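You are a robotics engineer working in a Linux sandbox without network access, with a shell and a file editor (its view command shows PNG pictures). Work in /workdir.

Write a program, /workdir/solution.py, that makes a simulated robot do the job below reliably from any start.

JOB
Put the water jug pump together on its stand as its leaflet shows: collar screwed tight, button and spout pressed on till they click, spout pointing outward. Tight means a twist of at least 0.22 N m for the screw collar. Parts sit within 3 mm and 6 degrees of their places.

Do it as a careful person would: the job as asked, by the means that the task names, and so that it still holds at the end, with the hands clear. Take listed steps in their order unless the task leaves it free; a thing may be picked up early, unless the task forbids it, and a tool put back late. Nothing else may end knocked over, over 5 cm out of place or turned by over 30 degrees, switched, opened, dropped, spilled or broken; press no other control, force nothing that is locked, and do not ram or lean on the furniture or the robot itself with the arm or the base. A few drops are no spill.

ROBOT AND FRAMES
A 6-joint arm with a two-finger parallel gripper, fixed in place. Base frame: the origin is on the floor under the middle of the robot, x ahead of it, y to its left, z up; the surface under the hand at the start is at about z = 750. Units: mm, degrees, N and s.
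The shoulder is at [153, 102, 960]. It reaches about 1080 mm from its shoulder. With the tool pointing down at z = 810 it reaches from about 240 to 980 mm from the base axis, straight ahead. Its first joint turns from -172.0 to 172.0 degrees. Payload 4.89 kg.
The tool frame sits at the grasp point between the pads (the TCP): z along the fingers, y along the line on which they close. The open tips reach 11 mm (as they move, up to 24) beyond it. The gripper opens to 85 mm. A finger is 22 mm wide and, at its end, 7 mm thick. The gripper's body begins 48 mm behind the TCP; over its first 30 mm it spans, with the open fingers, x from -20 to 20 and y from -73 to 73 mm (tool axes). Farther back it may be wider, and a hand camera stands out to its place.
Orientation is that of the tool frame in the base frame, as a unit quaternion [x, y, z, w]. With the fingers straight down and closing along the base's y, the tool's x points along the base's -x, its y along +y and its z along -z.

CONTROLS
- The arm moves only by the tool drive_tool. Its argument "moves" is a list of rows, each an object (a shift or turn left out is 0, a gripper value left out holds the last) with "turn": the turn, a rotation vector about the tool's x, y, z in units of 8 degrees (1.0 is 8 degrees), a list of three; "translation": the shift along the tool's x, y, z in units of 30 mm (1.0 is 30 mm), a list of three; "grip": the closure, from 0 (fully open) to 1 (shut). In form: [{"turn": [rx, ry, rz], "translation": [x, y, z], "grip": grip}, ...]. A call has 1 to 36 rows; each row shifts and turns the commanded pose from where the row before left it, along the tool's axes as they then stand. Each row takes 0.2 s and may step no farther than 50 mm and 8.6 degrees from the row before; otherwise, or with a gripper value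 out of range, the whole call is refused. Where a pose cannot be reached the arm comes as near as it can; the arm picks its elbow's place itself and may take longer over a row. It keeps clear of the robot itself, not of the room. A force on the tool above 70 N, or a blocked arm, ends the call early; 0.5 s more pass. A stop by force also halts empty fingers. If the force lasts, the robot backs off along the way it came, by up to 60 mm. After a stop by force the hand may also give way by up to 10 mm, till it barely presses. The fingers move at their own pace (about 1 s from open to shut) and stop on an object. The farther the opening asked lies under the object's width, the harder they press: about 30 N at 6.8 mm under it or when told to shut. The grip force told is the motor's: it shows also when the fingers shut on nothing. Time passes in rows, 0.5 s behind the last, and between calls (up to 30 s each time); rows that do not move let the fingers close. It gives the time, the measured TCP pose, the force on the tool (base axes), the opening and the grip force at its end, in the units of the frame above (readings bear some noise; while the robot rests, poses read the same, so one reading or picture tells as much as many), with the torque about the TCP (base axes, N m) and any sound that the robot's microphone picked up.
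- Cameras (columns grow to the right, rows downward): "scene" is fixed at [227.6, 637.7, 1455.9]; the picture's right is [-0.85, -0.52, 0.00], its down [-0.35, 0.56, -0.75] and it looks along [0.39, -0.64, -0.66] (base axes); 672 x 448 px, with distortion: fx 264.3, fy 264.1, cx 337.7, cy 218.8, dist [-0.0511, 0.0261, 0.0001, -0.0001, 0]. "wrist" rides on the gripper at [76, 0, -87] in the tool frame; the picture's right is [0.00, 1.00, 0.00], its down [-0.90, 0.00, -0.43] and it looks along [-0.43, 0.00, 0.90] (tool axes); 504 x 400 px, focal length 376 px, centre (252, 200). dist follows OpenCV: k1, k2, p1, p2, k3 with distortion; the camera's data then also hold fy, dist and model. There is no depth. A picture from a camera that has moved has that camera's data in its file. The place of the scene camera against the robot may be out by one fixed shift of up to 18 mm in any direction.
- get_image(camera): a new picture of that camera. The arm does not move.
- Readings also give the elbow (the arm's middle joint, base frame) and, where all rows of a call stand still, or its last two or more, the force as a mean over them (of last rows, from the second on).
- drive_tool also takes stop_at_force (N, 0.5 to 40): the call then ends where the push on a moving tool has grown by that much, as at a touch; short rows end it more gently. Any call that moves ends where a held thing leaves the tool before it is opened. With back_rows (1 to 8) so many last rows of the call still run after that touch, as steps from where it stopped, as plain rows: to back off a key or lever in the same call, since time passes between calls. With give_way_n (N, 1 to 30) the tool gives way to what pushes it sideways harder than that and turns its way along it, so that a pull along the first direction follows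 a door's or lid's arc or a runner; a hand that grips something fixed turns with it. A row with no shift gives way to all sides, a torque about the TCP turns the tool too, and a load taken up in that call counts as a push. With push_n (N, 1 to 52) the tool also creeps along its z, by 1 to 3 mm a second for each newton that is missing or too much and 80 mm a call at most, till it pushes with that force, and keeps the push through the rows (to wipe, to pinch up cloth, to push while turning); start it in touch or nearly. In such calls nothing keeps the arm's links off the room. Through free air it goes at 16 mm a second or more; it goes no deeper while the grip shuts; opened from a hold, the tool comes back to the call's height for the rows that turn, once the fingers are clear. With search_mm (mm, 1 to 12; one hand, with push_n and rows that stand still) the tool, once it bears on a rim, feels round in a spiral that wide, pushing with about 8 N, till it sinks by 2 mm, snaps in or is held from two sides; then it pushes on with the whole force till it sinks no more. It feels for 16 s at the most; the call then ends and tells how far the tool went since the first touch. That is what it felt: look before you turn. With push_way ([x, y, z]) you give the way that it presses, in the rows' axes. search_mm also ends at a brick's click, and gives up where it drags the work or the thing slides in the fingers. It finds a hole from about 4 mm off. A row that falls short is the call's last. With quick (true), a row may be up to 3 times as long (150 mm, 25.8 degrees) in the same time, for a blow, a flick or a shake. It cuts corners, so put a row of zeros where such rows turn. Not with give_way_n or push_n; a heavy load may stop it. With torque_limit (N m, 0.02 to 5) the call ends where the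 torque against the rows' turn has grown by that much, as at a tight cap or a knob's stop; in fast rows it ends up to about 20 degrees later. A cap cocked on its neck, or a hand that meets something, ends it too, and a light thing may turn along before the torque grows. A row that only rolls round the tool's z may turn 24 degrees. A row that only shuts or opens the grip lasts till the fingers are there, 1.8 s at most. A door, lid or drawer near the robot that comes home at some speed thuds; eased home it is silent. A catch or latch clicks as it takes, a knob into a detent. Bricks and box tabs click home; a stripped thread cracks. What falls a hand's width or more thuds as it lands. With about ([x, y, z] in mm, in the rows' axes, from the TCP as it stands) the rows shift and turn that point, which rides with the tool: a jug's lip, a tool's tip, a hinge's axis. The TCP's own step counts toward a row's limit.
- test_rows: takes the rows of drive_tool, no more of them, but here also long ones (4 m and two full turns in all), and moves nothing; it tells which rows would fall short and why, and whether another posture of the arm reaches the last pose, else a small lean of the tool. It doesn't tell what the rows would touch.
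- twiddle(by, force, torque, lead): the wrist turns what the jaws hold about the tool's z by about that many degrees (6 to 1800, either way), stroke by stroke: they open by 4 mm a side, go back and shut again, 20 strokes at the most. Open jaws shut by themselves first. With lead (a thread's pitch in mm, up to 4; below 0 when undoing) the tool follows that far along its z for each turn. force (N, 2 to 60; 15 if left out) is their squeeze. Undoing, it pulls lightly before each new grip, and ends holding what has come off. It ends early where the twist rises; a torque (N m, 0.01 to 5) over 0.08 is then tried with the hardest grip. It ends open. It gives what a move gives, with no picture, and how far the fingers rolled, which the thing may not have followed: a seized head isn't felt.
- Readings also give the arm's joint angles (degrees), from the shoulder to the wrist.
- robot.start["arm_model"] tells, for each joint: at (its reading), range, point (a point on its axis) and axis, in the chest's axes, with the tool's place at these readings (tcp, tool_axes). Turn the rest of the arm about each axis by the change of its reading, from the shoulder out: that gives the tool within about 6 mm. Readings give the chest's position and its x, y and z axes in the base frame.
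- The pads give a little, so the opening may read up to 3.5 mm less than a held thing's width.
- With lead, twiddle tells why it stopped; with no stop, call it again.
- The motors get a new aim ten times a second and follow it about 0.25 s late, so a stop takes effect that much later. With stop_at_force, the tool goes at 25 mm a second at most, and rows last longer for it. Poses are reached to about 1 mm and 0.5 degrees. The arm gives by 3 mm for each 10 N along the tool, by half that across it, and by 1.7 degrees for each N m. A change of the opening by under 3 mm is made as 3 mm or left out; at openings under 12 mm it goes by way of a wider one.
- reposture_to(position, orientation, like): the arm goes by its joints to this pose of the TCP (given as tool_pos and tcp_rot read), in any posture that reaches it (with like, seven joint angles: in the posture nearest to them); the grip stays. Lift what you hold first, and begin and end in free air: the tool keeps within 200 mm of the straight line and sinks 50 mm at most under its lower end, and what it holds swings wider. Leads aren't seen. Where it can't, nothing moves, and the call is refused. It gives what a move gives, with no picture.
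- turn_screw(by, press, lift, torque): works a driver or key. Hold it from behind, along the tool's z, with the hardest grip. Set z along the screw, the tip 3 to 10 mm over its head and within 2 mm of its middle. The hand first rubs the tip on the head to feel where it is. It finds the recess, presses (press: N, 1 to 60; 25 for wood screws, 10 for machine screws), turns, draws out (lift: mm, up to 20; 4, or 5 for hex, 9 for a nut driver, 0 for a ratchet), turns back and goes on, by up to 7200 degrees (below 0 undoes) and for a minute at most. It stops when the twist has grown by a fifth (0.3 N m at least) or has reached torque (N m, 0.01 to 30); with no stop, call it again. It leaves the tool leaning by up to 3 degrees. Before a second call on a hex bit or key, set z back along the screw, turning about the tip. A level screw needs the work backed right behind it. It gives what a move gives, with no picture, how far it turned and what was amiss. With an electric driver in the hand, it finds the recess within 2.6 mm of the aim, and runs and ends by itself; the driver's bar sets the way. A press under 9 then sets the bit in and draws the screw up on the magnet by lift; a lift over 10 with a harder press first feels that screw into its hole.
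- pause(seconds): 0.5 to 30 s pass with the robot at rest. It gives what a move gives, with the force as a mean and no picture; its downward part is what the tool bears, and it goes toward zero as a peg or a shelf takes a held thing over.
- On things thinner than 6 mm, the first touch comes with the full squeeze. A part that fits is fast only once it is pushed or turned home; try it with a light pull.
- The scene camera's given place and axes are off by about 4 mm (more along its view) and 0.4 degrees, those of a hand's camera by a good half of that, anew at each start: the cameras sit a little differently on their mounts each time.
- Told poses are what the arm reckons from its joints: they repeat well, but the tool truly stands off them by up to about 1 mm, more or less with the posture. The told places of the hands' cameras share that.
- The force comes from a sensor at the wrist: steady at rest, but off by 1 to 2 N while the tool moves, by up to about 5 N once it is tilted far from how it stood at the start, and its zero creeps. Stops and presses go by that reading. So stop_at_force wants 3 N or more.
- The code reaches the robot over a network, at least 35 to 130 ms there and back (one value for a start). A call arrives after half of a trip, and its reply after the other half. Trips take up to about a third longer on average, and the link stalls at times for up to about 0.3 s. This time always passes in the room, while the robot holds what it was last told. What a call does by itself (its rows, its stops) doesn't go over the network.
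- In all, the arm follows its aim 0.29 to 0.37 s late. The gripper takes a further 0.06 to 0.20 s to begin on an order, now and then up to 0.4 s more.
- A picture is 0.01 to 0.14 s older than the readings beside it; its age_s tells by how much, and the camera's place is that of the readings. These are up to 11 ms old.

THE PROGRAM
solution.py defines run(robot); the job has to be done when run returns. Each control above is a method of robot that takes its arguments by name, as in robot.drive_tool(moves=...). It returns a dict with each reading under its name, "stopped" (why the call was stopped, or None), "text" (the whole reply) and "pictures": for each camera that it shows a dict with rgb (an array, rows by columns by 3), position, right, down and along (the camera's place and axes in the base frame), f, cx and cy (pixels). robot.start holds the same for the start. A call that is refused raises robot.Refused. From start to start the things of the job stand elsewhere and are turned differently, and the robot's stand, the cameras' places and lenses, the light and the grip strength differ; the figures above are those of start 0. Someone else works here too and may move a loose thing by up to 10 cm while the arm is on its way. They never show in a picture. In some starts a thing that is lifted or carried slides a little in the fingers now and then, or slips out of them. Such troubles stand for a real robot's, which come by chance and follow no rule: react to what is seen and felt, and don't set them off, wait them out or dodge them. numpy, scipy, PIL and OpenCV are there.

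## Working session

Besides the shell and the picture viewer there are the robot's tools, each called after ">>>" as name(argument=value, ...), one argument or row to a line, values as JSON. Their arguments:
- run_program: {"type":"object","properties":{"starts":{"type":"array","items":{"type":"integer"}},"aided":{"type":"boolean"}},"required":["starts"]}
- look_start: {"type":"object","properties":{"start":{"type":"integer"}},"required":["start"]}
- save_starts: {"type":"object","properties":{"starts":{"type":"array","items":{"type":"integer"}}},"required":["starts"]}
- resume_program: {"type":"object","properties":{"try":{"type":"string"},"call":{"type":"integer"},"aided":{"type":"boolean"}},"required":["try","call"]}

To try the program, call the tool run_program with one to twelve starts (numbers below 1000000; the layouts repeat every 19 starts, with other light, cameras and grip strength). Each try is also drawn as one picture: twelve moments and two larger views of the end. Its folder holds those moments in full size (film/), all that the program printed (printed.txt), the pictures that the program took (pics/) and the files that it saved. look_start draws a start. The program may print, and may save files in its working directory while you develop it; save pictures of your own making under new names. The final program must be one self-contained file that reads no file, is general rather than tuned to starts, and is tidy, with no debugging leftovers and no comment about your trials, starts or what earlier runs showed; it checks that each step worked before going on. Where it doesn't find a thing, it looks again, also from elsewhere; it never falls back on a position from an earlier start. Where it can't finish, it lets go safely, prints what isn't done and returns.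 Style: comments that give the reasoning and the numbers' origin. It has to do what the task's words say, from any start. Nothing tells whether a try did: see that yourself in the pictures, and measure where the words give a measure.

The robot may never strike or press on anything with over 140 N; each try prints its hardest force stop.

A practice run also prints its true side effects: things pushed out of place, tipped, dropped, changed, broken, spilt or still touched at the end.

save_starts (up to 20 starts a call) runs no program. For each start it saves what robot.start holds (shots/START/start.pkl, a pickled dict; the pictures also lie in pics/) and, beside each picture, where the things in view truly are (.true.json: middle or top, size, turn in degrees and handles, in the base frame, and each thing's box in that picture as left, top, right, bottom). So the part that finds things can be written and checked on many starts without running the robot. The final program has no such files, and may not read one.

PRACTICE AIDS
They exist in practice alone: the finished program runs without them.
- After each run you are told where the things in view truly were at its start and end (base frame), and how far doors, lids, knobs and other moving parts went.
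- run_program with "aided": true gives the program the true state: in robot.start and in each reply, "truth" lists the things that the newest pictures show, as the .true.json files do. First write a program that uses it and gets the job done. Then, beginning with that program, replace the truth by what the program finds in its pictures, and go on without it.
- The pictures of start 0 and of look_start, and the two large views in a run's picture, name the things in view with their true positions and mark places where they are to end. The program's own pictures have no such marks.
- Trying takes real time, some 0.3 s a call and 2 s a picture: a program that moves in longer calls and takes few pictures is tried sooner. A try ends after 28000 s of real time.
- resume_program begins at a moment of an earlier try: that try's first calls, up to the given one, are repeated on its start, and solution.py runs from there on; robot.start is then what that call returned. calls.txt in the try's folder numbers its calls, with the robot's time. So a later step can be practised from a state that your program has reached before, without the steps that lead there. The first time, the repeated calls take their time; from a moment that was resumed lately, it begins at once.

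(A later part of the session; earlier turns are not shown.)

```bash
cd /workdir; cat src/d_hand.py src/e_vision.py
```

```text
# ---------------------------------------------------------------------------
# The robot's own shape and reach.
# ---------------------------------------------------------------------------
DOWN = np.diag([-1.0, 1.0, -1.0])  # fingers down, camera towards the robot
FULL_GAP = 85.3
SHOULDER = np.array([60.0, 0.0, 960.0])  # where the first two joint axes cross (arm_model)
UPPER_ARM, FOREARM, SIDE_STEP, WRIST, HAND = 425.0, 392.0, 133.9, 100.0, 242.0  # link lengths (arm_model)


def tip_reach(gap):
    """How far the tips reach beyond the TCP: they swing on 55 mm links, 24 mm out when shut, 11 when open."""
    return 24.2 - 55 + np.sqrt(55 ** 2 - (gap / 2 - 7) ** 2)


def hand_boxes(gap):
    """The hand as boxes in the tool frame: low corners, high corners, and the room each wants round it.
    The sizes are the data sheet's and those seen in pictures. The two pads come first, the camera last."""
    tip, y = tip_reach(gap), gap / 2
    finger = [(11, y, y + 7.5, tip - 38, tip, 0.5),
              (8, y + 7, y + 16, tip - 20, tip - 8, 0.5),
              (9, y + 7, y + 23, tip - 38, tip - 20, 1),
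              (19, max(7, y - 1), y + 32, tip - 52, tip - 38, 1),
              (20, max(7, y / 2 + 3), min(y + 44, 73), -50, tip - 52, 1)]
    boxes = [(-x, min(s * y0, s * y1), z0, x, max(s * y0, s * y1), z1, room)
             for x, y0, y1, z0, z1, room in finger for s in (1, -1)]
    boxes += [(-20, -73, -90, 20, 73, -48, 1),
              (-39, -45, -195, 39, 45, -78, 3),
              (-62, -18, -140, -39, 18, -80, 3),
              (39, -26, -135, 110, 26, -70, 4)]
    boxes = np.array(boxes, float)
    return boxes[:, :3], boxes[:, 3:6], boxes[:, 6]


def posture(tcp, lenient=False):
    """For a tool pose: the angles of turret, pitch, side tilt and roll, and points along the wrist and
    forearm. Unless lenient, None where the arm, elbow up, does not get there with some travel to spare."""
    along = tcp[:3, 2]
    wrist = tcp[:3, 3] - HAND * along - SHOULDER
    turret = heading(wrist) - np.degrees(np.arcsin(SIDE_STEP / max(norm(wrist[:2]), SIDE_STEP)))
    out = np.array([np.cos(np.radians(turret)), np.sin(np.radians(turret)), 0])
    side = np.array([-out[1], out[0], 0])
    link = unit(np.cross(along, side))
    end = wrist - WRIST * link - SIDE_STEP * side
    span = norm(end)
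    reach = (span ** 2 + UPPER_ARM ** 2 - FOREARM ** 2) / (2 * span)
    elbow = (reach * end + np.sqrt(max(UPPER_ARM ** 2 - reach ** 2, 0)) * np.cross(end, side)) / span
    roll = heading((-link @ tcp[:3, 0], link @ tcp[:3, 1]))
    tilt = np.degrees(np.arcsin(along @ side))
    # Tilted by over 45 degrees towards the forearm, the camera meets it; the robot's mast stands behind it on the right.
    if not lenient and not (230 < span < UPPER_ARM + FOREARM - 8 and abs(roll) < 168 and -44 < tilt < 68
                            and norm(wrist[:2]) > 200 and end @ out > 60 and elbow @ out > (-80 if turret > 15 else -230)):
        return None
    points = [wrist + 30 * along, wrist - 20 * along, wrist - WRIST * link + 10 * side,
              end + 60 * side, end, 0.75 * end + 0.25 * elbow, 0.5 * (end + elbow)]
    return np.array([turret, heading((link @ out, link[2])), tilt, roll]), SHOULDER + np.array(points)


def attitude(turret, pitch, tilt, roll):
    """The tool's orientation from the angles of posture()."""
    return spin(EZ * turret) @ spin(-EY * pitch) @ spin(EX * tilt) @ DOWN @ spin(EZ * roll)


def outward(point):
    """The heading from the robot's turret to a point."""
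    return heading(point - SHOULDER)


# ---------------------------------------------------------------------------
# Seeing: shapes are fitted to the edges in pictures of the hand camera.
# ---------------------------------------------------------------------------
def camera_of(picture):
    axes = np.array([picture[k] for k in ("right", "down", "along")]).T
    return pose(picture["position"], Rotation.from_matrix(axes).as_matrix())


def likeness(pixels, colour):
    """How well each pixel has this hue; 13 degrees in colour space cover the cameras' casts."""
    cosine = np.minimum(unit(pixels + 4) @ unit(np.array(colour, np.float32)), 1)
    return np.exp(-(np.degrees(np.arccos(cosine)) / 13) ** 4)


class View:
    """One picture with its camera, its colour slopes and the pixels that the fingers leave clear."""

    def __init__(self, picture, gap, told_mount, mount):
        self.rgb, self.f, self.gap = picture["rgb"], picture["f"], gap
        self.centre = np.array([picture["cx"], picture["cy"]]) - 0.5  # pixel middles lie at whole numbers
        self.tool = camera_of(picture) @ inv(told_mount)
        self.image = cv2.GaussianBlur(self.rgb.astype(np.float32), (0, 0), 0.7)
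        self.image *= 128 / np.percentile(self.image, 60)
        self.slope = [cv2.Sobel(self.image, -1, 1 - k, k, scale=1 / 8) for k in (0, 1)]
        # The median slope is that of the grain; an edge counts half when it is 3 times as steep.
        self.faint = max(3 * float(np.median(norm(self.slope[0]))), 2.5)
        self.mount_at(mount)

    def mount_at(self, mount):
        """Takes the camera to sit at this pose in the tool frame."""
        self.camera = self.tool @ mount
        self.clear = np.zeros(self.rgb.shape[:2], np.uint8)
        self.clear[2:-2, 2:-2] = 1
        for low, high, _ in list(zip(*hand_boxes(self.gap)))[:10]:
            self.paint(self.clear, apply(inv(mount), grid(*zip(low - 0.7, high + 0.7))))
        self.responses = {}

    def paint(self, mask, points):
        """Zeroes the convex patch that these points (camera's frame) cover."""
        uv = np.clip(self.pixels(points[points[:, 2] > 5]), -3000, 3000)
        if len(uv) > 2:
            cv2.fillConvexPoly(mask, cv2.convexHull(np.round(uv).astype(np.int32)), 0)

    def pixels(self, points):
        """Pixels of points given in the camera's frame."""
        return self.centre + self.f * points[..., :2] / np.maximum(points[..., 2:], 1.0)

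    def cells(self, uv):
        """Rows and columns; what lies outside the picture goes to its border, which is never clear."""
        return (np.clip(uv[..., 1] + 0.5, 0, self.clear.shape[0] - 1).astype(int),
                np.clip(uv[..., 0] + 0.5, 0, self.clear.shape[1] - 1).astype(int))

    def shows(self, uv):
        return self.clear[self.cells(uv)] > 0

    def hidden(self, points, others):
        """Which points (base frame) lie behind one of the other things."""
        hidden = np.zeros(len(points), bool)
        for other, where in others:
            hidden[~hidden] = other.hides(apply(inv(where), points[~hidden]), apply(inv(where), self.camera[:3, 3]))
        return hidden

    def edges(self, shape, place, others=()):
        """The visible outline of a shape at a place in the camera's frame: points, pixels, normals."""
        points, tangents = shape.outline(inv(place)[:3, 3])
        points, tangents = apply(place, points), tangents @ place[:3, :3].T
        uv = self.pixels(points)
        run = self.pixels(points + 0.1 * tangents) - uv
        keep = self.shows(uv) & (norm(run) > 0.03 * self.f / points[:, 2])  # not seen end on
        keep[keep] = ~self.hidden(apply(self.camera, points[keep]), others)
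        return points[keep], uv[keep], unit(run[keep])[:, ::-1] * [1, -1]

    def across(self, uv, normals, offsets, thin):
        """How much of an edge (thin: of a line) lies at each offset along each normal."""
        nx, ny = normals[:, 0, None, None], normals[:, 1, None, None]

        def slopes(shifts):
            at = (uv[:, None, None] + shifts[:, None, None] * normals[:, None, None]
                  + np.array([-1.5, 0, 1.5])[:, None] * (normals[:, ::-1] * [-1, 1])[:, None, None])
            at = at.astype(np.float32).reshape(len(uv), -1, 2)
            return np.array([cv2.remap(s, at, None, cv2.INTER_LINEAR).reshape(len(uv), -1, 3, 3).mean(2)
                             for s in self.slope])
        gx, gy = (slopes(offsets - 1.5) - slopes(offsets + 1.5)) / 2 if thin else slopes(offsets)
        return np.maximum(norm(gx * nx + gy * ny) - norm(gx * ny - gy * nx), 0)

    def match(self, uv, normals, reach, thin):
        """For each outline pixel the offset to the likeliest edge nearby, and how clear that is (0 to 1)."""
        offsets = np.arange(-reach - 1, reach + 1.01, 0.5)
        g = self.across(uv, normals, offsets, thin)
        before, mid, after = g[:, :-2], g[:, 1:-1], g[:, 2:]
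        clarity = mid ** 2 / (mid ** 2 + self.faint ** 2) * ((mid >= before) & (mid > after))
        merit = clarity * mid ** 0.25 * np.exp(-(offsets[1:-1] / reach) ** 2 * 1.5)
        pick = np.arange(len(uv)), merit.argmax(1)
        bend = np.minimum(before[pick] - 2 * mid[pick] + after[pick], -1e-6)
        return offsets[1:-1][pick[1]] + np.clip(0.25 * (before - after)[pick] / bend, -0.3, 0.3), clarity[pick]

    @cached_property
    def grain(self):
        """For each pixel how clear an edge runs through it, and twice the angle of its normal (radians)."""
        gx, gy = self.slope
        stretch, shear = (gx * gx - gy * gy).sum(2), 2 * (gx * gy).sum(2)
        power = np.hypot(stretch, shear)
        return power / (power + self.faint ** 2), np.arctan2(shear, stretch)

    def response(self, slack):
        """For eight directions, in percent: does an edge within slack pixels run this way rather than any way?"""
        if slack not in self.responses:
            clarity, double = self.grain
            disc = cv2.getStructuringElement(cv2.MORPH_ELLIPSE, (2 * slack + 1,) * 2)
            maps = np.array([cv2.dilate(clarity * np.maximum(np.cos(double - k * np.pi / 4), 0) ** 2, disc)
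                             for k in range(8)], np.float32)
            self.responses[slack] = (100 * (maps - 0.7 * maps.mean(0)) * self.clear).astype(np.int8)
        return self.responses[slack]

    def cue(self, colour, free):
        """Where a thing may be: its colour or, for a colourless one, edges that run more than one way."""
        if colour != GREY:
            return cv2.GaussianBlur(likeness(self.image, colour) * free, (0, 0), 10)
        clarity, double = self.grain
        weight = clarity ** 2 * free * cv2.erode(likeness(self.image, GREY), np.ones((5, 5)))
        total, stretch, shear = (cv2.GaussianBlur(weight * m, (0, 0), 12) for m in (1, np.cos(double), np.sin(double)))
        return total - 0.8 * np.hypot(stretch, shear)


def adjust(shape, views, place, spread, reaches=(8, 5, 3, 2, 2), others=()):
    """Least squares on the edges. place(x, view) is the shape's pose in that view's camera; x starts at 0
    with the given spread. Returns x, the share of the outline that lies on edges, and its count of points."""
    spread = np.array(spread, float)
    x = np.zeros(len(spread))
    for reach in reaches:
        rows, misses, clarity, rough = [], [], [], []
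        for view in views:
            now = place(x, view)
            points, uv, normals = view.edges(shape, now, others)
            if len(uv) < 8:
                continue
            own = apply(inv(now), points)
            rows.append(np.array([((view.pixels(apply(place(x + d, view), own)) - uv) * normals).sum(1) / 0.01
                                  for d in 0.01 * np.eye(len(x))]).T)
            rough.append(shape.rough * view.f / points[:, 2])
            miss, clear = view.match(uv, normals, reach + round(rough[-1].mean()), shape.thin)
            misses.append(miss)
            clarity.append(clear)
        if not rows:
            return x, 0.0, 0
        rows, misses, clarity, rough = map(np.concatenate, (rows, misses, clarity, rough))
        step, scatter = np.zeros(len(x)), np.hypot(0.3 * reach, rough)
        for _ in range(5):
            # Neighbouring points err together, hence the factor 0.25 against the spread.
            weight = 0.25 * clarity / (scatter ** 2 + (misses - rows @ step) ** 2)
            step = np.linalg.solve(rows.T * weight @ rows + np.diag(spread ** -2.0),
                                   rows.T @ (weight * misses) - x / spread ** 2)
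        x = x + step
    return x, float(np.mean(clarity * np.exp(-((misses - rows @ step) / np.hypot(1.2, rough)) ** 2))), len(misses)


class Match:
    """A pose, and the share of the outline that lies on edges there. A thing that is there reaches
    0.5 to 0.9, one that is not about 0.15. Of two matches, the one with more outline weighs more."""

    def __init__(self, place=None, share=0.0, count=0):
        self.place, self.share, self.count = place, share, count
        self.merit = (share - 0.15) * count ** 0.3 if count else -1.0


def best(matches):
    return max(matches, key=lambda match: match.merit, default=Match())


FREE = (6, 6, 6, 12, 12, 12)           # spreads of a fit: shifts along, then turns about, the thing's own axes
FLAT = (8, 8, 0.01, 0.01, 0.01, 5)     # a thing that stands flat on the table


def fit(shape, views, start, spread=FREE, **options):
    """The pose near start in which the shape fits the views best."""
    def nudged(x):
        return start @ pose(shape.middle + x[:3], spin(x[3:])) @ pose(-shape.middle)
    x, share, count = adjust(shape, views, lambda x, view: inv(view.camera) @ nudged(x), spread, **options)
    return Match(nudged(x), share, count)


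def scan(shape, views, start, shifts, slack):
    """Tries the shape at start plus each of the shifts (base frame); gives the best score and its pose."""
    total, count = np.zeros(len(shifts)), np.zeros(len(shifts))
    for view in views:
        place = inv(view.camera) @ start
        points, tangents = shape.sketch(inv(place)[:3, 3])
        points = apply(place, points)
        run = view.pixels(points + tangents @ place[:3, :3].T) - view.pixels(points)
        way = np.round(np.arctan2(-run[:, 0], run[:, 1]) * 8 / np.pi).astype(int) % 8
        cells = view.cells(view.pixels(points + (shifts @ view.camera[:3, :3])[:, None]))
        total += view.response(slack)[(way, *cells)].mean(1) / 100
        count += view.clear[cells].mean(1)
    score = total / (count + 0.4)  # a glimpse of a corner must not win
    return score.max(), pose(shifts[score.argmax()]) @ start


def facing(views, point, radius):
    """The views in which something of a ball round the point can show."""
    def faces(view):
        p = apply(inv(view.camera), point)
        return p[2] > 30 and np.all(np.abs(p[:2]) < view.centre / view.f * p[2] + 0.7 * radius)
    return [view for view in views if faces(view)]


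def scans(shape, views, starts, reach, step, ground=None):
    """Scans a square round each start pose; gives scores and poses, the best first.
    With ground, a function of points, each trial pose is set down on what lies under it."""
    square = grid(*[np.arange(-reach, reach + 0.1, step)] * 2)
    finds = []
    for start in starts:
        shifts = square
        if ground:
            skin = apply(start, shape.skin[::3])
            foot = skin[skin[:, 2] < skin[:, 2].min() + 1].mean(0)
            shifts = square + np.outer(ground(foot + square) - foot[2], EZ)
        seen = facing(views, apply(start, shape.middle), shape.radius + reach)
        finds.append(scan(shape, seen, start, shifts, max(1, round(step / 3))))
    return sorted(finds, key=lambda find: -find[0])


def search(shape, views, starts, reach, step, others=(), keep=5):
    """For a large thing that stands flat: fits the most promising finds of a scan and gives them, the best first."""
    matches = [fit(shape, facing(views, apply(place, shape.middle), shape.radius), place, FLAT,
                   reaches=(step + 4, 8, 5, 3, 2, 2), others=others)
               for _, place in scans(shape, views, starts, reach, step)[:keep]]
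    return sorted(matches, key=lambda match: -match.merit)


def tint(shape, views, place, colour, others=()):
    """The share of a shape's picture that has the colour."""
    points, values = apply(place, shape.skin[::1 + len(shape.skin) // 150]), [np.zeros(1)]
    for view in facing(views, apply(place, shape.middle), shape.radius):
        uv = view.pixels(apply(inv(view.camera), points))
        values.append(likeness(view.image[view.cells(uv[view.shows(uv) & ~view.hidden(points, others)])], colour))
    return float(np.concatenate(values).mean())


def spots(views, colour, points, others, count):
    """Those of the points where the views agree best that there is something which is not known yet."""
    total, seen = np.zeros(len(points)), np.zeros(len(points))
    for view in views:
        free = view.clear.copy()
        for other, where in others:
            place = inv(view.camera) @ where
            if other in (STAND, BOARD):  # a part may lie on these, so only their edges are struck out
                free[view.cells(view.edges(other, place)[1])] = 0
            else:
                view.paint(free, apply(place, other.skin[::5]))
        free = cv2.erode(free, np.ones((9, 9), np.uint8))
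        cells = view.cells(view.pixels(apply(inv(view.camera), points)))
        total += np.sqrt(np.maximum(view.cue(colour, free), 0))[cells] * free[cells]
        seen += free[cells]
    score, found = total / (seen + 0.5), []
    while len(found) < count and score.max() > 0.05:
        found.append(points[score.argmax()])
        score[norm((points - found[-1])[:, :2]) < 36] = 0
    return found


def calibrate(views, stand, mount):
    """Fits the stand and the camera's pose on the hand together, in views that turn round the stand.
    The camera may be 8 mm off along the fingers, too far for one fit, so it starts from three depths."""
    def fitted(stand, mount):
        def seats(x):
            return stand @ upright(x[:3], x[3]), mount @ pose(x[4:7], spin(x[7:]))
        x, share, _ = adjust(STAND, views, lambda x, view: inv(view.tool @ seats(x)[1]) @ seats(x)[0],
                             (4, 4, 0.3, 3, 3, 3, 3, 0.3, 0.3, 0.3), reaches=(14, 8, 5, 3, 2, 2))
        return (share, *seats(x))
    return max((fitted(stand, raised(mount, depth)) for depth in (-6, 0, 6)), key=lambda result: result[0])
```

```bash
cd /workdir; cat src/f_bench.py src/h_arm.py dev/trace.py
```

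```text
# ---------------------------------------------------------------------------
# What is known of the things on the table.
# ---------------------------------------------------------------------------
SURE = 0.36  # share of the outline from which a thing counts as seen; see Match


class Trouble(Exception):
    """A step did not go as planned; the job looks again and tries anew."""


class Terrain:
    """The heights of things over the table, in 2 mm cells of the leaflet's frame."""
    CORNER, SIZE = np.array([-800, -950]), (800, 600)

    def __init__(self, leaflet, things):
        self.back, self.maps = inv(leaflet), {}
        self.tops = np.full(self.SIZE, TABLE, np.float32)
        for shape, place in things:
            self.add(apply(place, shape.skin))

    def add(self, points):
        np.maximum.at(self.tops, self.cells(points), points[:, 2])

    def cells(self, points):
        xy = (points @ self.back[:2, :3].T + self.back[:2, 3] - self.CORNER) / 2
        return tuple(np.clip(xy[..., k], 0, self.SIZE[k] - 1).astype(int) for k in (0, 1))

    def height(self, points, side=2):
        """The highest thing within side mm of each point."""
        if side not in self.maps:
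            tops = cv2.dilate(self.tops, cv2.getStructuringElement(cv2.MORPH_ELLIPSE, (side + 1,) * 2))
            # A wall stands 115 mm or more behind the leaflet's middle, and another 600 mm to its right.
            tops[:, (100 - self.CORNER[1]) // 2:] = tops[(570 - self.CORNER[0]) // 2:] = np.inf
            self.maps[side] = tops
        return self.maps[side][self.cells(points)]

    def lack(self, points, side=2):
        """How far these points have to go up to be clear; below 0 they are clear by that much."""
        return float((self.height(points, side) - points[:, 2]).max())


def find_leaflet(view):
    """Searches 340 to 960 mm ahead of the camera; the leaflet faces the robot to within 36 degrees."""
    points = [view.camera[:3, 3] * [1, 1, 0] + spin(EZ * (heading(view.camera[:3, 2]) + aside)) @ [ahead, 0, TABLE]
              for ahead in (450, 650, 850) for aside in (-24, -8, 8, 24)]
    starts = [upright(p, outward(p) - 90 + yaw) for p in points for yaw in range(-36, 37, 6)]
    return best(match for match in search(LEAFLET, [view], starts, 112, 14)
                if tint(LEAFLET, [view], match.place, GREY) > 0.7)


def flipped(part, place):
    """The same place for a part that may go in either way up, with its ends changed over."""
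    return place @ pose(2 * part.shape.middle * EZ, spin(EX * 180))


class Bench:
    def __init__(self, leaflet):
        self.leaflet = leaflet
        self.boards, self.holders = [], []  # (shape, pose) each
        self.stand = None
        self.seated = {}                    # part: pose in the stand's frame
        self.loose = {}                     # part: pose in the base frame

    def pump(self, but=None):
        return [(part.shape, self.stand @ place) for part, place in self.seated.items() if part is not but]

    def plates(self):
        return self.boards + ([] if self.stand is None else [(STAND, self.stand)])

    def things(self, but=None):
        return ([(LEAFLET, self.leaflet)] + self.plates() + self.holders + self.pump(but)
                + [(part.shape, place) for part, place in self.loose.items() if part is not but])

    def terrain(self, but=None):
        return Terrain(self.leaflet, self.things(but))

    def crest(self):
        """The height of the pump's top, as far as it is built."""
        return max(apply(place, shape.skin)[:, 2].max() for shape, place in self.pump() + [(STAND, self.stand)])

    def screens(self, point, but=None):
        """The things near enough to hide something at this point."""
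        return [(shape, place) for shape, place in self.things(but)
                if norm(apply(place, shape.middle) - point) < shape.radius + 110]

    def goal(self, part, host=-1):
        """Where a part comes to rest, upright and in line with the top of one of its hosts."""
        place = raised(part.seat, part.proud)
        if part.hosts:
            host = part.hosts[host]
            mouth = [*part.seat[:2, 3], 40 if host is body else host.shape.bounds[1, 2]]
            place[:2, 3] = apply(self.seated[host], mouth)[:2]
        return self.stand @ place

    def follow_stand(self, views, others=()):
        """Measures the stand anew, with a search if it is no longer where it was. Gives how far it has gone."""
        others = self.pump() + list(others)
        match = fit(STAND, views, self.stand, FLAT, reaches=(5, 3, 2, 2), others=others)
        if match.share < 0.5:
            starts = [self.stand @ upright((0, 0, 0), yaw) for yaw in range(-30, 31, 5)]
            for near in search(STAND, views, starts, 120, 6, others[len(self.seated):], keep=3):
                pump = [(part.shape, near.place @ place) for part, place in self.seated.items()]
                match = best([match, fit(STAND, views, near.place, FLAT, others=pump + others[len(pump):])])
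        if match.share < SURE:
            raise Trouble("the stand is not in sight")
        gone = norm(apply(match.place, grid((-50, 50), (0,))) - apply(self.stand, grid((-50, 50), (0,)))).max()
        self.stand = match.place
        return gone

    def tiles(self, xs, ys, yaws):
        return [self.leaflet @ upright(point, yaw) for point in grid(xs, ys) for yaw in yaws]

    def find_stand(self, views, others=()):
        """Searches the table in front of the leaflet. The plate looks the same half a turn round, so each find
        is tried both ways; its height is left free, to take up what the camera's place is off."""
        tiles = self.tiles((-300, -100, 100, 300), (-430, -230), np.arange(0, 180, 7.5))
        middle = pose(STAND.middle)
        found = best(fit(STAND, facing(views, place[:3, 3], STAND.radius), place @ middle @ upright((0, 0, 0), yaw) @ inv(middle),
                         (8, 8, 5, 0.01, 0.01, 5), reaches=(14, 8, 5, 3, 2, 2), others=others)
                     for _, place in scans(STAND, views, tiles, 100, 8)[:4] for yaw in (0, 180))
        found.place[2, 3] = TABLE
        return found

    def find_boards(self, views):
        self.boards, self.holders = [], []
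        tiles = self.tiles(range(-400, 401, 200), (-430, -230), np.arange(0, 90, 7.5))
        others = self.things()
        for match in search(BOARD, views, tiles, 100, 8, others, keep=10):
            if len(self.boards) == 2 or match.share < SURE or any(norm(match.place[:2, 3] - place[:2, 3]) < 150 for _, place in self.plates()):
                continue
            self.boards.append((BOARD, match.place))
            holder, shape = max(((fit(shape, views, match.place @ upright((0, 0, 0), yaw) @ pose(at),
                                      (2, 2, 0.01, 0.01, 0.01, 0.01), reaches=(4, 2, 2)), shape)
                                 for at, shape in HOLDERS for yaw in (0, 90, 180, 270)), key=lambda pair: pair[0].merit)
            self.holders.append((shape, holder.place))

    def find(self, part, views, points=None):
        """Looks for a part, lying any way, round the given points or else anywhere on the table."""
        shape = part.shape
        if points is None:
            everywhere = apply(self.leaflet, grid(range(-570, 571, 6), range(-760, 100, 6), (15, 45)))
            points = [place[:3, 3] + 55 * EZ for _, place in self.holders if part is spout]
            points += spots(views, part.colour, everywhere, self.things(part), 24 if part.colour == GREY else 4)
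        beds = Terrain(self.leaflet, self.plates())
        reach = 4 * round((0.55 * shape.radius + 8) / 4)
        found, top = Match(), 0.2
        for point in points:
            starts = [pose(point, rest) @ pose(-shape.middle) for rest in part.rests]
            for score, place in scans(shape, views, starts, reach, 4, lambda p: beds.tops[beds.cells(p)])[:6]:
                top = max(top, score)
                if score > 0.8 * top:
                    found = best([found, self.judge(part, views, place)])
            if found.share > 0.5 and top > 0.3:
                break
        return found

    def judge(self, part, views, start, **options):
        """Fits a loose part; no match if it has the wrong colour or lies in something else."""
        middle = apply(start, part.shape.middle)
        others = self.screens(middle, part)
        views = facing(views, middle, part.shape.radius)
        match = fit(part.shape, views, start, others=others, **options)
        if part.shape.thin and match.share > 0.2:  # a coil fits fairly well in any turn, but truly only in one
            match = best([match] + [fit(part.shape, views, start @ upright((0, 0, 0), turn), others=others, **options)
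                                    for turn in range(60, 360, 60)])
        skin = apply(match.place, part.shape.skin[::4])
        inside = max([shape.holds(apply(inv(place), skin)).mean() for shape, place in others] + [0])
        if inside > 0.15 or skin[:, 2].min() < TABLE - 5 or tint(part.shape, views, match.place, part.colour, others) < 0.5:
            return Match()
        if part.reversible and tilt_of(match.place) > 90:
            match.place = flipped(part, match.place)
        return match

    def find_parts(self, views):
        """Large and coloured parts first, since what is found is struck out for the rest."""
        self.loose = {}
        for part in (body, collar, bung, button, ring, spout, bellows, spring, riser):
            if part not in self.seated:
                match = self.find(part, views)
                if match.share > SURE:
                    self.loose[part] = match.place


# ---------------------------------------------------------------------------
# The arm.
# ---------------------------------------------------------------------------
def between(a, b, share):
    return pose(a[:3, 3] + share * (b[:3, 3] - a[:3, 3]), a[:3, :3] @ spin(share * turn_of(inv(a) @ b)))


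def alike(a, b, shift, turn):
    return norm((a - b)[:3, 3]) < shift and norm(turn_of(inv(a) @ b)) < turn


class Arm:
    def __init__(self, robot):
        self.robot, self.reply = robot, robot.start
        self.aim = self.tcp  # rows count from the commanded pose, so it is tracked here
        self.clicks = 0      # how many have been heard
        self.told_mount = self.mount = inv(self.tcp) @ camera_of(robot.start["pictures"]["wrist"])

    @property
    def tcp(self):
        return pose(self.reply["tool_pos"], Rotation.from_quat(self.reply["tcp_rot"]).as_matrix())

    @property
    def gap(self):
        return self.reply["finger_gap"]

    @property
    def torque(self):
        """About the vertical; above 0 the hand meets resistance to a turn that tightens."""
        return self.reply["ft_torque"][2]

    def look(self):
        return View(self.robot.get_image(camera="wrist")["pictures"]["wrist"], self.gap, self.told_mount, self.mount)

    def drive(self, rows, **options):
        """Runs the rows; tells whether they ran to their end and the tool got there."""
        self.reply = self.robot.drive_tool(moves=rows, **options)
        self.clicks += bool(re.search(r"heard:.*(snap|click)", self.reply["text"]))
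        for row in rows:
            self.aim = self.aim @ pose(np.multiply(row.get("translation", [0, 0, 0]), 30),
                                       spin(np.multiply(row.get("turn", [0, 0, 0]), 8)))
        arrived = not self.reply["stopped"] and ("push_n" in options or alike(self.aim, self.tcp, 6, 3))
        # Landings scatter by 0.3 mm, so the tracked pose is only eased towards them, unless it is plainly off.
        self.aim = between(self.aim, self.tcp, 0.25) if arrived and alike(self.aim, self.tcp, 1.5, 0.7) else self.tcp
        return arrived

    def move(self, *path, step=45.0, **options):
        """Goes through the poses in straight lines, by at most step mm and 8 degrees a row."""
        rows, last = [], self.aim
        for start, goal in zip((self.aim, *path), path):
            count = int(max(norm((goal - start)[:3, 3]) / step, norm(turn_of(inv(start) @ goal)) / 8.2)) + 1
            for now in (between(start, goal, (i + 1) / count) for i in range(count)):
                change, last = inv(last) @ now, now
                rows.append({"translation": (change[:3, 3] / 30).tolist(), "turn": (turn_of(change) / 8).tolist()})
        return all(self.drive(rows[i:i + 36], **options) for i in range(0, len(rows), 36))

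    def roll(self, angle, count, **options):
        return self.drive([{"turn": [0, 0, angle / count / 8]}] * count, **options)

    def open_to(self, gap):
        self.drive([{"grip": float(np.clip(1 - gap / FULL_GAP, 0, 1))}])


# ===== development wrapper =====
import time as _time, pickle as _pickle, traceback as _tb
np.set_printoptions(precision=1,suppress=True,linewidth=200)
_S={'pic':0,'call':0,'truth':{},'depth':0,'t0':_time.process_time()}
def _p(*a): print('%4d %3d %4.0f'%(_S['call'],_S['pic'],_time.process_time()-_S['t0']),'  '*_S['depth']+' '.join(str(x) for x in a),flush=True)
def _d(T): return '%s t%.1f y%.0f'%(T[:3,3],tilt_of(T),heading(T[:3,0]))
def _e(part,place):
    t=_S['truth'].get(part.name)
    return '' if t is None else 'ERR %s tilt %.0f/%d'%(apply(place,part.shape.middle)-t['centre'],tilt_of(place),t['tilt'])
def _wrap(cls,name,after=None,enter=False):
    f=getattr(cls,name)
    def g(self,*a,**k):
        tag=name+' '+' '.join(x.name if isinstance(x,Part) else str(x) for x in list(a)+list(k.values()) if isinstance(x,(Part,bool,int,float,tuple)))
        if enter: _p('>',tag); _S['depth']+=1
        try: r=f(self,*a,**k)
        except Exception as e:
            _S['depth']-=enter; _p('!',tag,repr(e)); raise
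        _S['depth']-=enter
        if after: 
            s=after(self,r,*a,**k)
            if s is not None: _p(tag,s)
        return r
    setattr(cls,name,g)
def _drive(self,r,rows,**k):
    _S['call']+=1; R=self.reply; heard=[l for l in R['text'].split('\n') if l.startswith('heard') or 'out of reach' in l]
    if not r or heard or 'push_n' in k or (len(rows)==1 and 'turn' in rows[0] and 'translation' not in rows[0]):
        return '%s tcp %s F %s T %s gap %s/%s %s %s'%(r,self.tcp[:3,3],R['wrist_force'],R['ft_torque'],R['finger_gap'],R['gripper_force'],(R['stopped'] or '')[:60],heard)
_wrap(Arm,'drive',_drive)
def _look(self):
    r=self.robot.get_image(camera='wrist'); _S['pic']+=1; _S['call']+=1
    _S['truth'].update({t['name']:t for t in r.get('truth',[])})
    return View(r['pictures']['wrist'],self.gap,self.told_mount,self.mount)
Arm.look=_look
_wrap(Job,'find_leaflet',lambda s,r:_d(r))
_wrap(Job,'explore',lambda s,r:'stand %s mount %s boards %d '%(_d(s.bench.stand),(s.arm.mount-s.arm.told_mount)[:3,3],len(s.bench.boards))+'missing %s'%[p.name for p in PARTS if p not in s.bench.loose],True)
_wrap(Job,'survey',lambda s,r,*a:len(r))
_wrap(Job,'fit',lambda s,r,p:r,True)
_wrap(Job,'locate',lambda s,r,p:_d(s.bench.loose[p])+' '+_e(p,s.bench.loose[p]))
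_wrap(Job,'pick',lambda s,r,p:'gap %.1f force %.0f slant %.0f pose %s'%(s.arm.gap,s.arm.reply['gripper_force'],angle_between(s.grip.held[:3,2],-EZ),posture(s.arm.aim,True)[0].round()))
_wrap(Job,'line_up',lambda s,r,p,high:r if not r else None)
_wrap(Job,'insert',lambda s,r,p:'%s at %s'%(r,_d(inv(s.bench.stand)@s.arm.tcp@s.grip.held)))
_wrap(Job,'inspect',lambda s,r,p:'%s %s'%(None if r is None else round(r,1),_d(s.bench.seated[p])+' '+_e(p,s.bench.stand@s.bench.seated[p]) if p in s.bench.seated else 'loose '+_d(inv(s.bench.stand)@s.bench.loose[p])+_e(p,s.bench.loose[p])))
_wrap(Job,'set_down',lambda s,r:'',True); _wrap(Job,'press',lambda s,r,*a:r,True); _wrap(Job,'screw',lambda s,r:r,True)
_wrap(Bench,'follow_stand',lambda s,r,*a:'gone %.1f'%r if r>1 else None)
_wrap(Bench,'find',lambda s,r,p,*a:'%.2f %s'%(r.share,_d(r.place) if r.count else '') if r.share<0.45 else None)
_in=in_fingers
def in_fingers(grip,view):
    r=_in(grip,view); m=grip.part.shape.middle
    _p('in_fingers',apply(r,m)-apply(grip.held,m),turn_of(r@inv(grip.held)),'%.2f'%fit(grip.part.shape,[view],view.tool@r,(.1,)*6,reaches=(2,)).share,_e(grip.part,view.tool@r)); return r
_run=run
def run(robot):
    try: _run(robot)
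    except Exception: _tb.print_exc(file=__import__('sys').stdout); raise
    _p('end')
```

```bash
cd /workdir; cat src/g_plan.py; cat dev/ed.py dev/lib.py dev/data.py; ls runs | tail -8
```

```text
# ---------------------------------------------------------------------------
# Planning: how to hold a part, and how to get about without touching anything.
# ---------------------------------------------------------------------------
RELEASE = 8       # the fingers let go by opening this much
STAND_OFF = 60    # a grasp is approached, and left, from this far back along the fingers
JOINT = 45 * unit(grid((-1, 0, 1), (-1, 0, 1), (-1, 0)))  # the lower half of a wrist joint's housing


@lru_cache(maxsize=None)
def hand_points(gap):
    """Points all over the fingers, and all over the rest of the hand."""
    groups = [], []
    for low, high, room in zip(*hand_boxes(gap)):
        points = grid(*[np.linspace(a, b, int((b - a) / (2 + 2 * room)) + 2) for a, b in zip(low, high)])
        groups[int(room > 1)].append(points[((points == low) | (points == high)).any(1)])
    return [np.concatenate(group) for group in groups]


def hand_lack(terrain, tcp, gap, side=2):
    """How far the hand has to go up to be clear; its bulky parts are known less well and get more room."""
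    fingers, rest = hand_points(round(gap))
    return max(terrain.lack(apply(tcp, fingers), side) + 0.5, terrain.lack(apply(tcp, rest), max(side, 8)) + 6)


def strain(terrain, tcp):
    """A cost for the arm's posture: infinite where it does not get there or would touch something."""
    stance = posture(tcp)
    if stance is None or terrain.lack((stance[1][:, None] + JOINT).reshape(-1, 3), 20) > -10:
        return np.inf
    return abs(stance[0][3]) / 120 + angle_between(tcp[:3, 2], -EZ) / 12


def route(terrain, start, goal, gap, load, floor):
    """Poses from over start to over goal: an arc round the turret, pulled in if need be to pass the leaflet,
    that rises and falls once and keeps hand and load (points in the tool frame) 20 mm off all things."""
    ends = np.array([start[:3, 3], goal[:3, 3]]) - SHOULDER
    radii, angles = norm(ends[:, :2]), [posture(tcp, lenient=True)[0] for tcp in (start, goal)]
    count = int(max(norm(ends[1] - ends[0]) / 25, np.abs(angles[1] - angles[0]).max() / 8)) + 2
    found = []
    for side, pull in [(side, pull) for side in (20, 8) for pull in (0, 80, 160, 240, 320)]:
        if found and (side < 20 or pull > min(found, key=lambda pair: pair[0])[0] * 3):
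            break
        path, heights = [], []
        for share in np.linspace(0, 1, count):
            radius = max(np.interp(share, (0, 1), radii) - pull * np.sin(np.pi * share), min(450, *radii))
            about = spin(EZ * (heading(ends[0]) + share * wrap(heading(ends[1]) - heading(ends[0]))))
            tcp = pose(SHOULDER + about @ [radius, 0, np.interp(share, (0, 1), ends[:, 2])],
                       attitude(*(angles[0] + share * (angles[1] - angles[0]))))
            points = apply(tcp, np.r_[load, hand_points(round(gap))[0][::7]])
            lack = max(hand_lack(terrain, tcp, gap, side), terrain.lack(points, side)) + side
            path.append(tcp)
            heights.append(tcp[2, 3] + max(0, lack, floor - points[:, 2].min()))
        heights = np.maximum(heights, np.maximum(np.r_[heights[1:], 0], np.r_[0, heights[:-1]]))
        heights = np.minimum(np.maximum.accumulate(heights), np.maximum.accumulate(heights[::-1])[::-1])
        if heights.max() < TABLE + 600:
            path = [raised(tcp, z - tcp[2, 3]) for tcp, z in zip(path, heights)]
            if all(strain(terrain, tcp) < np.inf for tcp in path[1:]):
                found.append((heights.max() - max(start[2, 3], goal[2, 3]) + pull / 3, path))
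    if not found:
        raise Trouble("no free way")
    return min(found, key=lambda pair: pair[0])[1]


class Grip:
    """A part in the fingers: its pose in the tool frame, and its width there."""

    def __init__(self, part, held, width, cost=0.0):
        self.part, self.held, self.width, self.cost = part, held, width, cost

    @property
    def points(self):
        return apply(self.held, self.part.shape.skin[::3])

    def clashes(self, gap):
        """Whether the hand, opened so far, meets the part on its way in."""
        low, high, room = hand_boxes(gap)
        low[:, 2] = -np.inf
        points = self.points[:, None]
        return bool(((points > low - room[:, None]) & (points < high + room[:, None])).all(2).any())


def in_fingers(grip, view):
    """The pose in the tool frame that the view shows a held part to have. The pads keep it in their middle plane,
    but it may have slid along them or swung between them."""
    shape, pinch = grip.part.shape, pose(EZ * (tip_reach(grip.width) - 6))

    def fitted(start):
        def nudged(x):
            return pinch @ pose(x[:3], spin(x[3:6])) @ inv(pinch) @ start @ upright((0, 0, 0), x[6])
        x, share, count = adjust(shape, [view], lambda x, _: inv(view.camera) @ view.tool @ nudged(x),
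                                 (2, 0.4, 2, 0.7, 4, 0.7, 8), reaches=(6, 4, 2, 2))
        return Match(nudged(x), share, count)

    slides = grid(np.arange(-14, 15, 1.5), (0,), np.arange(-12, 28, 1.5)) @ view.tool[:3, :3].T
    finds = sorted((scan(shape, [view], view.tool @ pinch @ pose(turn=spin(EY * angle)) @ inv(pinch) @ grip.held, slides, 2)
                    for angle in range(-48, 49, 6)), key=lambda find: -find[0])
    same, other = fitted(grip.held), best(fitted(inv(view.tool) @ place) for _, place in finds[:4])
    if other.share > 0.3 and other.merit > 1.15 * same.merit:
        return other.place
    return same.place if same.share > 0.25 else grip.held


@lru_cache(maxsize=None)
def grips(part):
    """All ways to pinch a part across its axis, the fingers slanting to that axis by up to 135 degrees."""
    found = []
    for rank, height in enumerate(part.pinches):
        for slant in (0, 10, 20, 30, 45, 60, 90, 120, 135, -10, -20, -30, -45, -60, -90, -120, -135):
            for yaw in (0,) if part.shape.round else range(0, 360, 15):
                # The pinch lies 4 mm inside the pads' ends; with a slant, as far inside their leading corner.
                inside = np.array([-7 * np.clip(1.5 * np.sin(np.radians(2 * slant)), -1, 1), 0, -4])
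                tips = pose(EZ * height, spin(EZ * yaw) @ spin(EY * slant) @ DOWN) @ pose(-inside)
                skin = apply(inv(tips), part.shape.skin)
                under = skin[(np.abs(skin[:, 0]) < 11) & (np.abs(skin[:, 2] + 19) < 19), 1]
                pinched = skin[norm((skin - inside)[:, ::2]) < 5, 1]
                if len(pinched) and np.abs(under).max() < np.ptp(pinched) / 2 + 1:
                    width = 2 * np.abs(under).max()
                    grip = Grip(part, pose(EZ * tip_reach(width)) @ inv(tips), width, rank + abs(slant) / 15)
                    if not grip.clashes(width + 3) and not grip.clashes(width + 14):
                        found.append(grip)
    return found


def delivery(grip, goal, terrain, near=None):
    """The best way to bring a held part to its goal: a cost, the tool's pose with the part there, and how far
    above that it has to be let go so that the fingers can open. None if there is no way."""
    part, found = grip.part, []
    for yaw in range(0, 360, 15) if part.shape.round else (0,):
        if near is None or not part.shape.round:
            tcp = goal @ upright((0, 0, 0), yaw) @ inv(grip.held)
        else:  # counted from the part's present turn, so that it need not turn at all
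            now = near @ grip.held
            tcp = pose(goal[:3, 3], spin(EZ * yaw) @ swing(now[:3, 2], EZ) @ now[:3, :3]) @ inv(grip.held)
        if tcp[2, 2] < -0.5 and posture(tcp):
            lift = max(0, *(hand_lack(terrain, tcp, grip.width + more) for more in (0, RELEASE)))
            if lift <= part.drop:
                cost = lift / 4 + max(strain(terrain, raised(tcp, up)) for up in (0, 120))
                if near is not None and norm((tcp - near)[:2, 3]) < 40:
                    cost += norm(turn_of(inv(near) @ tcp)) / 5
                found.append((cost, tcp, lift))
    return min((way for way in found if way[0] < np.inf), key=lambda way: way[0], default=None)


def rest_for(grip):
    """How to set down a part that can't be delivered as it is held: a cost, and the tool's orientation.
    Upright if it can stand and the hand, leaning by 50 degrees at most, gets it near enough to that; else lying."""
    part, found = grip.part, []
    for rank, bed in enumerate(part.beds[:3]):
        down = grip.held[:3, :3] @ bed
        if rank and part.shape.round:  # it lies as well on any side, so take the one that faces away from the hand
            axis = grip.held[:3, 2]
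            down = unit(EZ - axis[2] * axis + 1e-3 * grip.held[:3, 0])
        lean = angle_between(down, EZ)
        spare = (part.tip if rank == 0 else 12) if part.tip or rank else -90
        if lean - spare <= 50:
            eased = spin(unit(np.cross(down, EZ)) * max(0, lean - 45)) @ down
            found.append((10 + 10 * bool(rank) + lean / 30, swing(eased, -EZ + 1e-6 * EX) if lean > 179 else DOWN @ swing(eased, EZ)))
    return min(found, key=lambda pair: pair[0], default=None)


def grasp(part, place, goal, terrain, near=None):
    """The best way to take a part from its place: the grip, the tool's pose and how far to open.
    One from which it can go straight to its goal is preferred to one that needs a second grasp."""
    places = [place] + [flipped(part, place)] * (part.reversible and tilt_of(place) > 60)
    if part.shape.round:  # turned about its axis, starting from where the fingers close level
        level = [heading(place[:3, 2]) if tilt_of(place) > 5 else outward(place[:3, 3]) for place in places]
        places = [pose(place[:3, 3], spin(EZ * bearing) @ spin(EY * tilt_of(place) * (tilt_of(place) > 5)) @ spin(EZ * yaw))
                  for place, bearing in zip(places, level) for yaw in range(0, 360, 15)]
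    options = []
    for grip in grips(part):
        for tcp in (place @ inv(grip.held) for place in places):
            if tcp[2, 2] < -0.6 and abs(tcp[2, 1]) < 0.45:
                turn = 0 if near is None else norm(turn_of(inv(near) @ tcp)) / 20
                options.append((grip.cost + 6 * abs(tcp[2, 1]) + turn, grip, tcp))
    onward, choice, least = {}, None, np.inf
    for cost, grip, tcp in sorted(options, key=lambda option: option[0]):
        if cost >= least:
            break
        if not posture(tcp) or hand_lack(terrain, tcp, grip.width) > 0:
            continue
        # Wide open and with 6 mm to spare all round is best; less is accepted at a cost.
        room = next(((min(grip.width + more, FULL_GAP), rank) for rank, (more, side) in enumerate(((20, 6), (14, 4), (10, 2)))
                     if hand_lack(terrain, tcp, min(grip.width + more, FULL_GAP), side) <= 0), None)
        if room is None:
            continue
        cost += 1.5 * room[1] + max(strain(terrain, raised(tcp @ pose(-EZ * back), up))
                                    for back, up in ((0, 0), (0, 70), (STAND_OFF, 70)))
        if cost < least:
            if grip not in onward:
                onward[grip] = (delivery(grip, goal, terrain) or rest_for(grip) or (np.inf,))[0]
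            if cost + onward[grip] < least:
                choice, least = (grip, tcp, room[0]), cost + onward[grip]
    if choice is None:
        raise Trouble("no way to grip the " + part.name)
    return choice


def sight(terrain, mount, point, distance, turn):
    """A tool pose from which the camera sees a point, a little above the picture's middle and so over the fingers."""
    for more, aside, lean in [(more, aside, lean) for more in (0, 50, 100) for aside in (0, -25, 25)
                              for lean in (0, 10, -10, 20, -20, 30, 40)]:
        turned = pose(point, spin(EZ * outward(point)) @ spin(-EY * lean) @ spin(EZ * (turn + aside)) @ DOWN)
        tcp = turned @ pose(-apply(mount, (distance + more) * unit(np.array([0, -0.1, 1]))))
        if hand_lack(terrain, tcp, FULL_GAP, 20) < -20 and max(strain(terrain, raised(tcp, up)) for up in (0, 40)) < np.inf:
            return tcp
    raise Trouble("no place to look from")
def edit(name,*pairs):
    p='/workdir/src/'+name; s=open(p).read()
    for a,b in zip(pairs[::2],pairs[1::2]):
        assert s.count(a)==1,(name,s.count(a),a)
        s=s.replace(a,b)
    open(p,'w').write(s)
def between(name,a,b,new):
    p='/workdir/src/'+name; s=open(p).read(); i=s.index(a); j=s.index(b,i) if b else len(s)
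    open(p,'w').write(s[:i]+new+s[j:])
import glob,pickle,json,time,sys,os
for _f in sorted(glob.glob('/workdir/src/[a-z]_*.py')): exec(compile(open(_f).read(),_f,'exec'))
def overlay(view,items,sc=3,pad=12,others=(),gamma=0.75):
    pts=[view.edges(s,inv(view.camera)@T,others)[1] for s,T in items]
    allp=np.concatenate(pts)
    if not len(allp): return np.zeros((50,50,3),np.uint8)
    lo=np.maximum(allp.min(0)-pad,0).astype(int); hi=(allp.max(0)+pad).astype(int)
    im=view.rgb[lo[1]:hi[1],lo[0]:hi[0],::-1]
    im=cv2.resize((255*(im/255.)**gamma).astype(np.uint8),None,fx=sc,fy=sc,interpolation=cv2.INTER_CUBIC)
    for k,uv in enumerate(pts):
        for p in uv: cv2.circle(im,tuple(np.round(((p-lo+0.5)*sc-0.5)*8).astype(int)),8,[(0,255,0),(255,0,255),(0,255,255)][k%3],-1,cv2.LINE_AA,3)
    return im[::-1,::-1].copy()
def sheet(ims,out,W=1900):
    rows=[[]]
    for i in ims:
        if sum(j.shape[1] for j in rows[-1])+i.shape[1]>W and rows[-1]: rows.append([])
        rows[-1].append(i)
    R=[]
    for r in rows:
        h=max(i.shape[0] for i in r); x=np.hstack([np.pad(i,((0,h-i.shape[0]),(0,0),(0,0))) for i in r]); R.append(x)
    w=max(r.shape[1] for r in R)
    cv2.imwrite(out,np.vstack([np.pad(r,((0,0),(0,w-r.shape[1]),(0,0))) for r in R]))
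np.set_printoptions(precision=2,suppress=True,linewidth=160)
exec(open('/workdir/dev/lib.py').read())
MOUNT=pose((77.05,-0.15,-86.25),np.array([[0,1,0],[-0.9024,0,-0.4309],[-0.4309,0,0.9024]]).T)
def load(k):
    d=glob.glob('/workdir/runs/02[23]_start%d'%(38+k))[0]
    L=pickle.load(open(d+'/log.pkl','rb')); truth={}
    for e in L[::-1]:
        for t in e[3]: truth.setdefault(t['name'],t)
    return [View(e[1],e[2],MOUNT,MOUNT) for e in L],truth
def err(part,place,t):
    c=apply(place,part.shape.middle); return '%s %.0f,%.0f t%d/%d'%(part.name.split()[1][:4],norm((c-t['centre'])[:2]),(c-t['centre'])[2],tilt_of(place),t['tilt'])
def bench(k,views=True):
    V,tr=load(k) if views else ([],None); lf,st,mount,bo,ho,lo=pickle.load(open('/workdir/cache/bench%d.pkl'%k,'rb'))
    b=Bench(lf); b.stand=st; b.boards=[(BOARD,p) for p in bo[:2]]; b.holders=[(HOLDERS[0 if t else 1][1],p) for t,p in ho[:2]]
    b.loose={p:lo[p.name] for p in PARTS if p.name in lo}
    for v in V: v.mount_at(mount)
    return b,V,tr
def pic(run,call,gap=85,shift=None,mount=None):
    f='/workdir/runs/%s/pics/%03d_wrist'%(run,call); p=json.load(open(f+'.json')); p['rgb']=cv2.imread(f+'.png')[:,:,::-1].copy()
    return View(p,gap,MOUNT,mount if mount is not None else pose(shift)@MOUNT if shift is not None else MOUNT)
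def calls(run): return sorted(int(os.path.basename(f).split('_')[0]) for f in glob.glob('/workdir/runs/%s/pics/*_wrist.png'%run))[1:]
023_start54
023_start55
023_start56
024_start48
025_start48
026_start0
027_start0
028_start14
```

```bash
cd /workdir; grep -n "collar" runs/028_start14/printed.txt | head -40; ls /tmp/*.py dev
```

```text
149: 491 117   59 > fit screw collar
150: 498 119   59   locate screw collar [ 418.4 -187.2  749.7] t1.0 y0 ERR [-0.4 -1.3 -0.3] tilt 1/0
151: 507 120   59   pick screw collar gap 58.4 force 33 slant 0 pose [-47.   0.   0.  -4.]
154: 513 122   60   line_up screw collar False False
157: 521 124   60   insert screw collar True at [ 0.2  0.8 98.4] t0.4 y83
158: 530 126   60   inspect screw collar 10.7 [-0.1 -0.7 97.7] t4.9 y-0 ERR [-0.5 -1.2  3.6] tilt 5/0
170: 579 129   61   inspect screw collar None loose [ 0.8 -0.9 89. ] t5.6 y0ERR [-0.6 -1.   1.9] tilt 6/0
171: 579 129   61 fit screw collar False
172: 579 129   61 > fit screw collar
173: 583 131   62   find screw collar 0.00 
174: 583 131   62   locate screw collar [653.2  97.4 838. ] t6.3 y-96 ERR [-0.8 -0.8  0.9] tilt 6/0
175: 602 134   63   pick screw collar gap 58.0 force 32 slant 30 pose [ -7.  29.   8. -14.]
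197: 662 148   66   insert screw collar False at [  0.7   1.9 128.6] t0.2 y107
201: 664 148   66 ! fit screw collar Trouble('a move ended early (out of reach)')
203: 664 148   66 > fit screw collar
205: 665 148   66   ! line_up screw collar True Trouble('a move ended early (out of reach)')
206: 665 148   66   ! insert screw collar Trouble('a move ended early (out of reach)')
207: 665 148   66 ! fit screw collar Trouble('a move ended early (out of reach)')
209: 665 148   66 > fit screw collar
230: 719 161   70   line_up screw collar True False
231: 720 161   70   insert screw collar False at [-66.7 -15.6 183.9] t0.5 y88
235: 722 161   70 ! fit screw collar Trouble('a move ended early (out of reach)')
237: 722 161   70 > fit screw collar
239: 723 161   70   ! line_up screw collar True Trouble('a move ended early (out of reach)')
240: 723 161   70   ! insert screw collar Trouble('a move ended early (out of reach)')
241: 723 161   70 ! fit screw collar Trouble('a move ended early (out of reach)')
243: 723 161   70 > fit screw collar
246: 727 162   71   line_up screw collar True False
250: 735 164   72   line_up screw collar True False
264: 771 173   74   line_up screw collar True False
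265: 772 173   74   insert screw collar False at [  0.6   1.4 184.4] t0.6 y100
269: 775 173   74 ! fit screw collar Trouble('a move ended early (out of reach)')
271: 775 173   74 > fit screw collar
273: 776 173   75   ! line_up screw collar True Trouble('a move ended early (out of reach)')
274: 776 173   75   ! insert screw collar Trouble('a move ended early (out of reach)')
275: 776 173   75 ! fit screw collar Trouble('a move ended early (out of reach)')
277: 776 173   75 > fit screw collar
279: 780 174   75   line_up screw collar True False
299: 830 186   78   insert screw collar False at [  0.6   2.  127.6] t0.3 y81
303: 833 186   78 ! fit screw collar Trouble('a move ended early (out of reach)')
/tmp/a.py
/tmp/t.py

dev:
base.py
build.sh
cal0.py
cal1.py
cal2.py
cal3.py
cal4.py
collect.py
crop.py
data.py
ed.py
geo.py
grid.py
lib.py
p1.py
p2.py
p3.py
p4.py
p5.py
p6.py
proto.py
sheet.py
showlog.py
t1.py
t2.py
t3.py
t_cal.py
t_find.py
t_lay.py
t_plan.py
trace.py
x1.py
```

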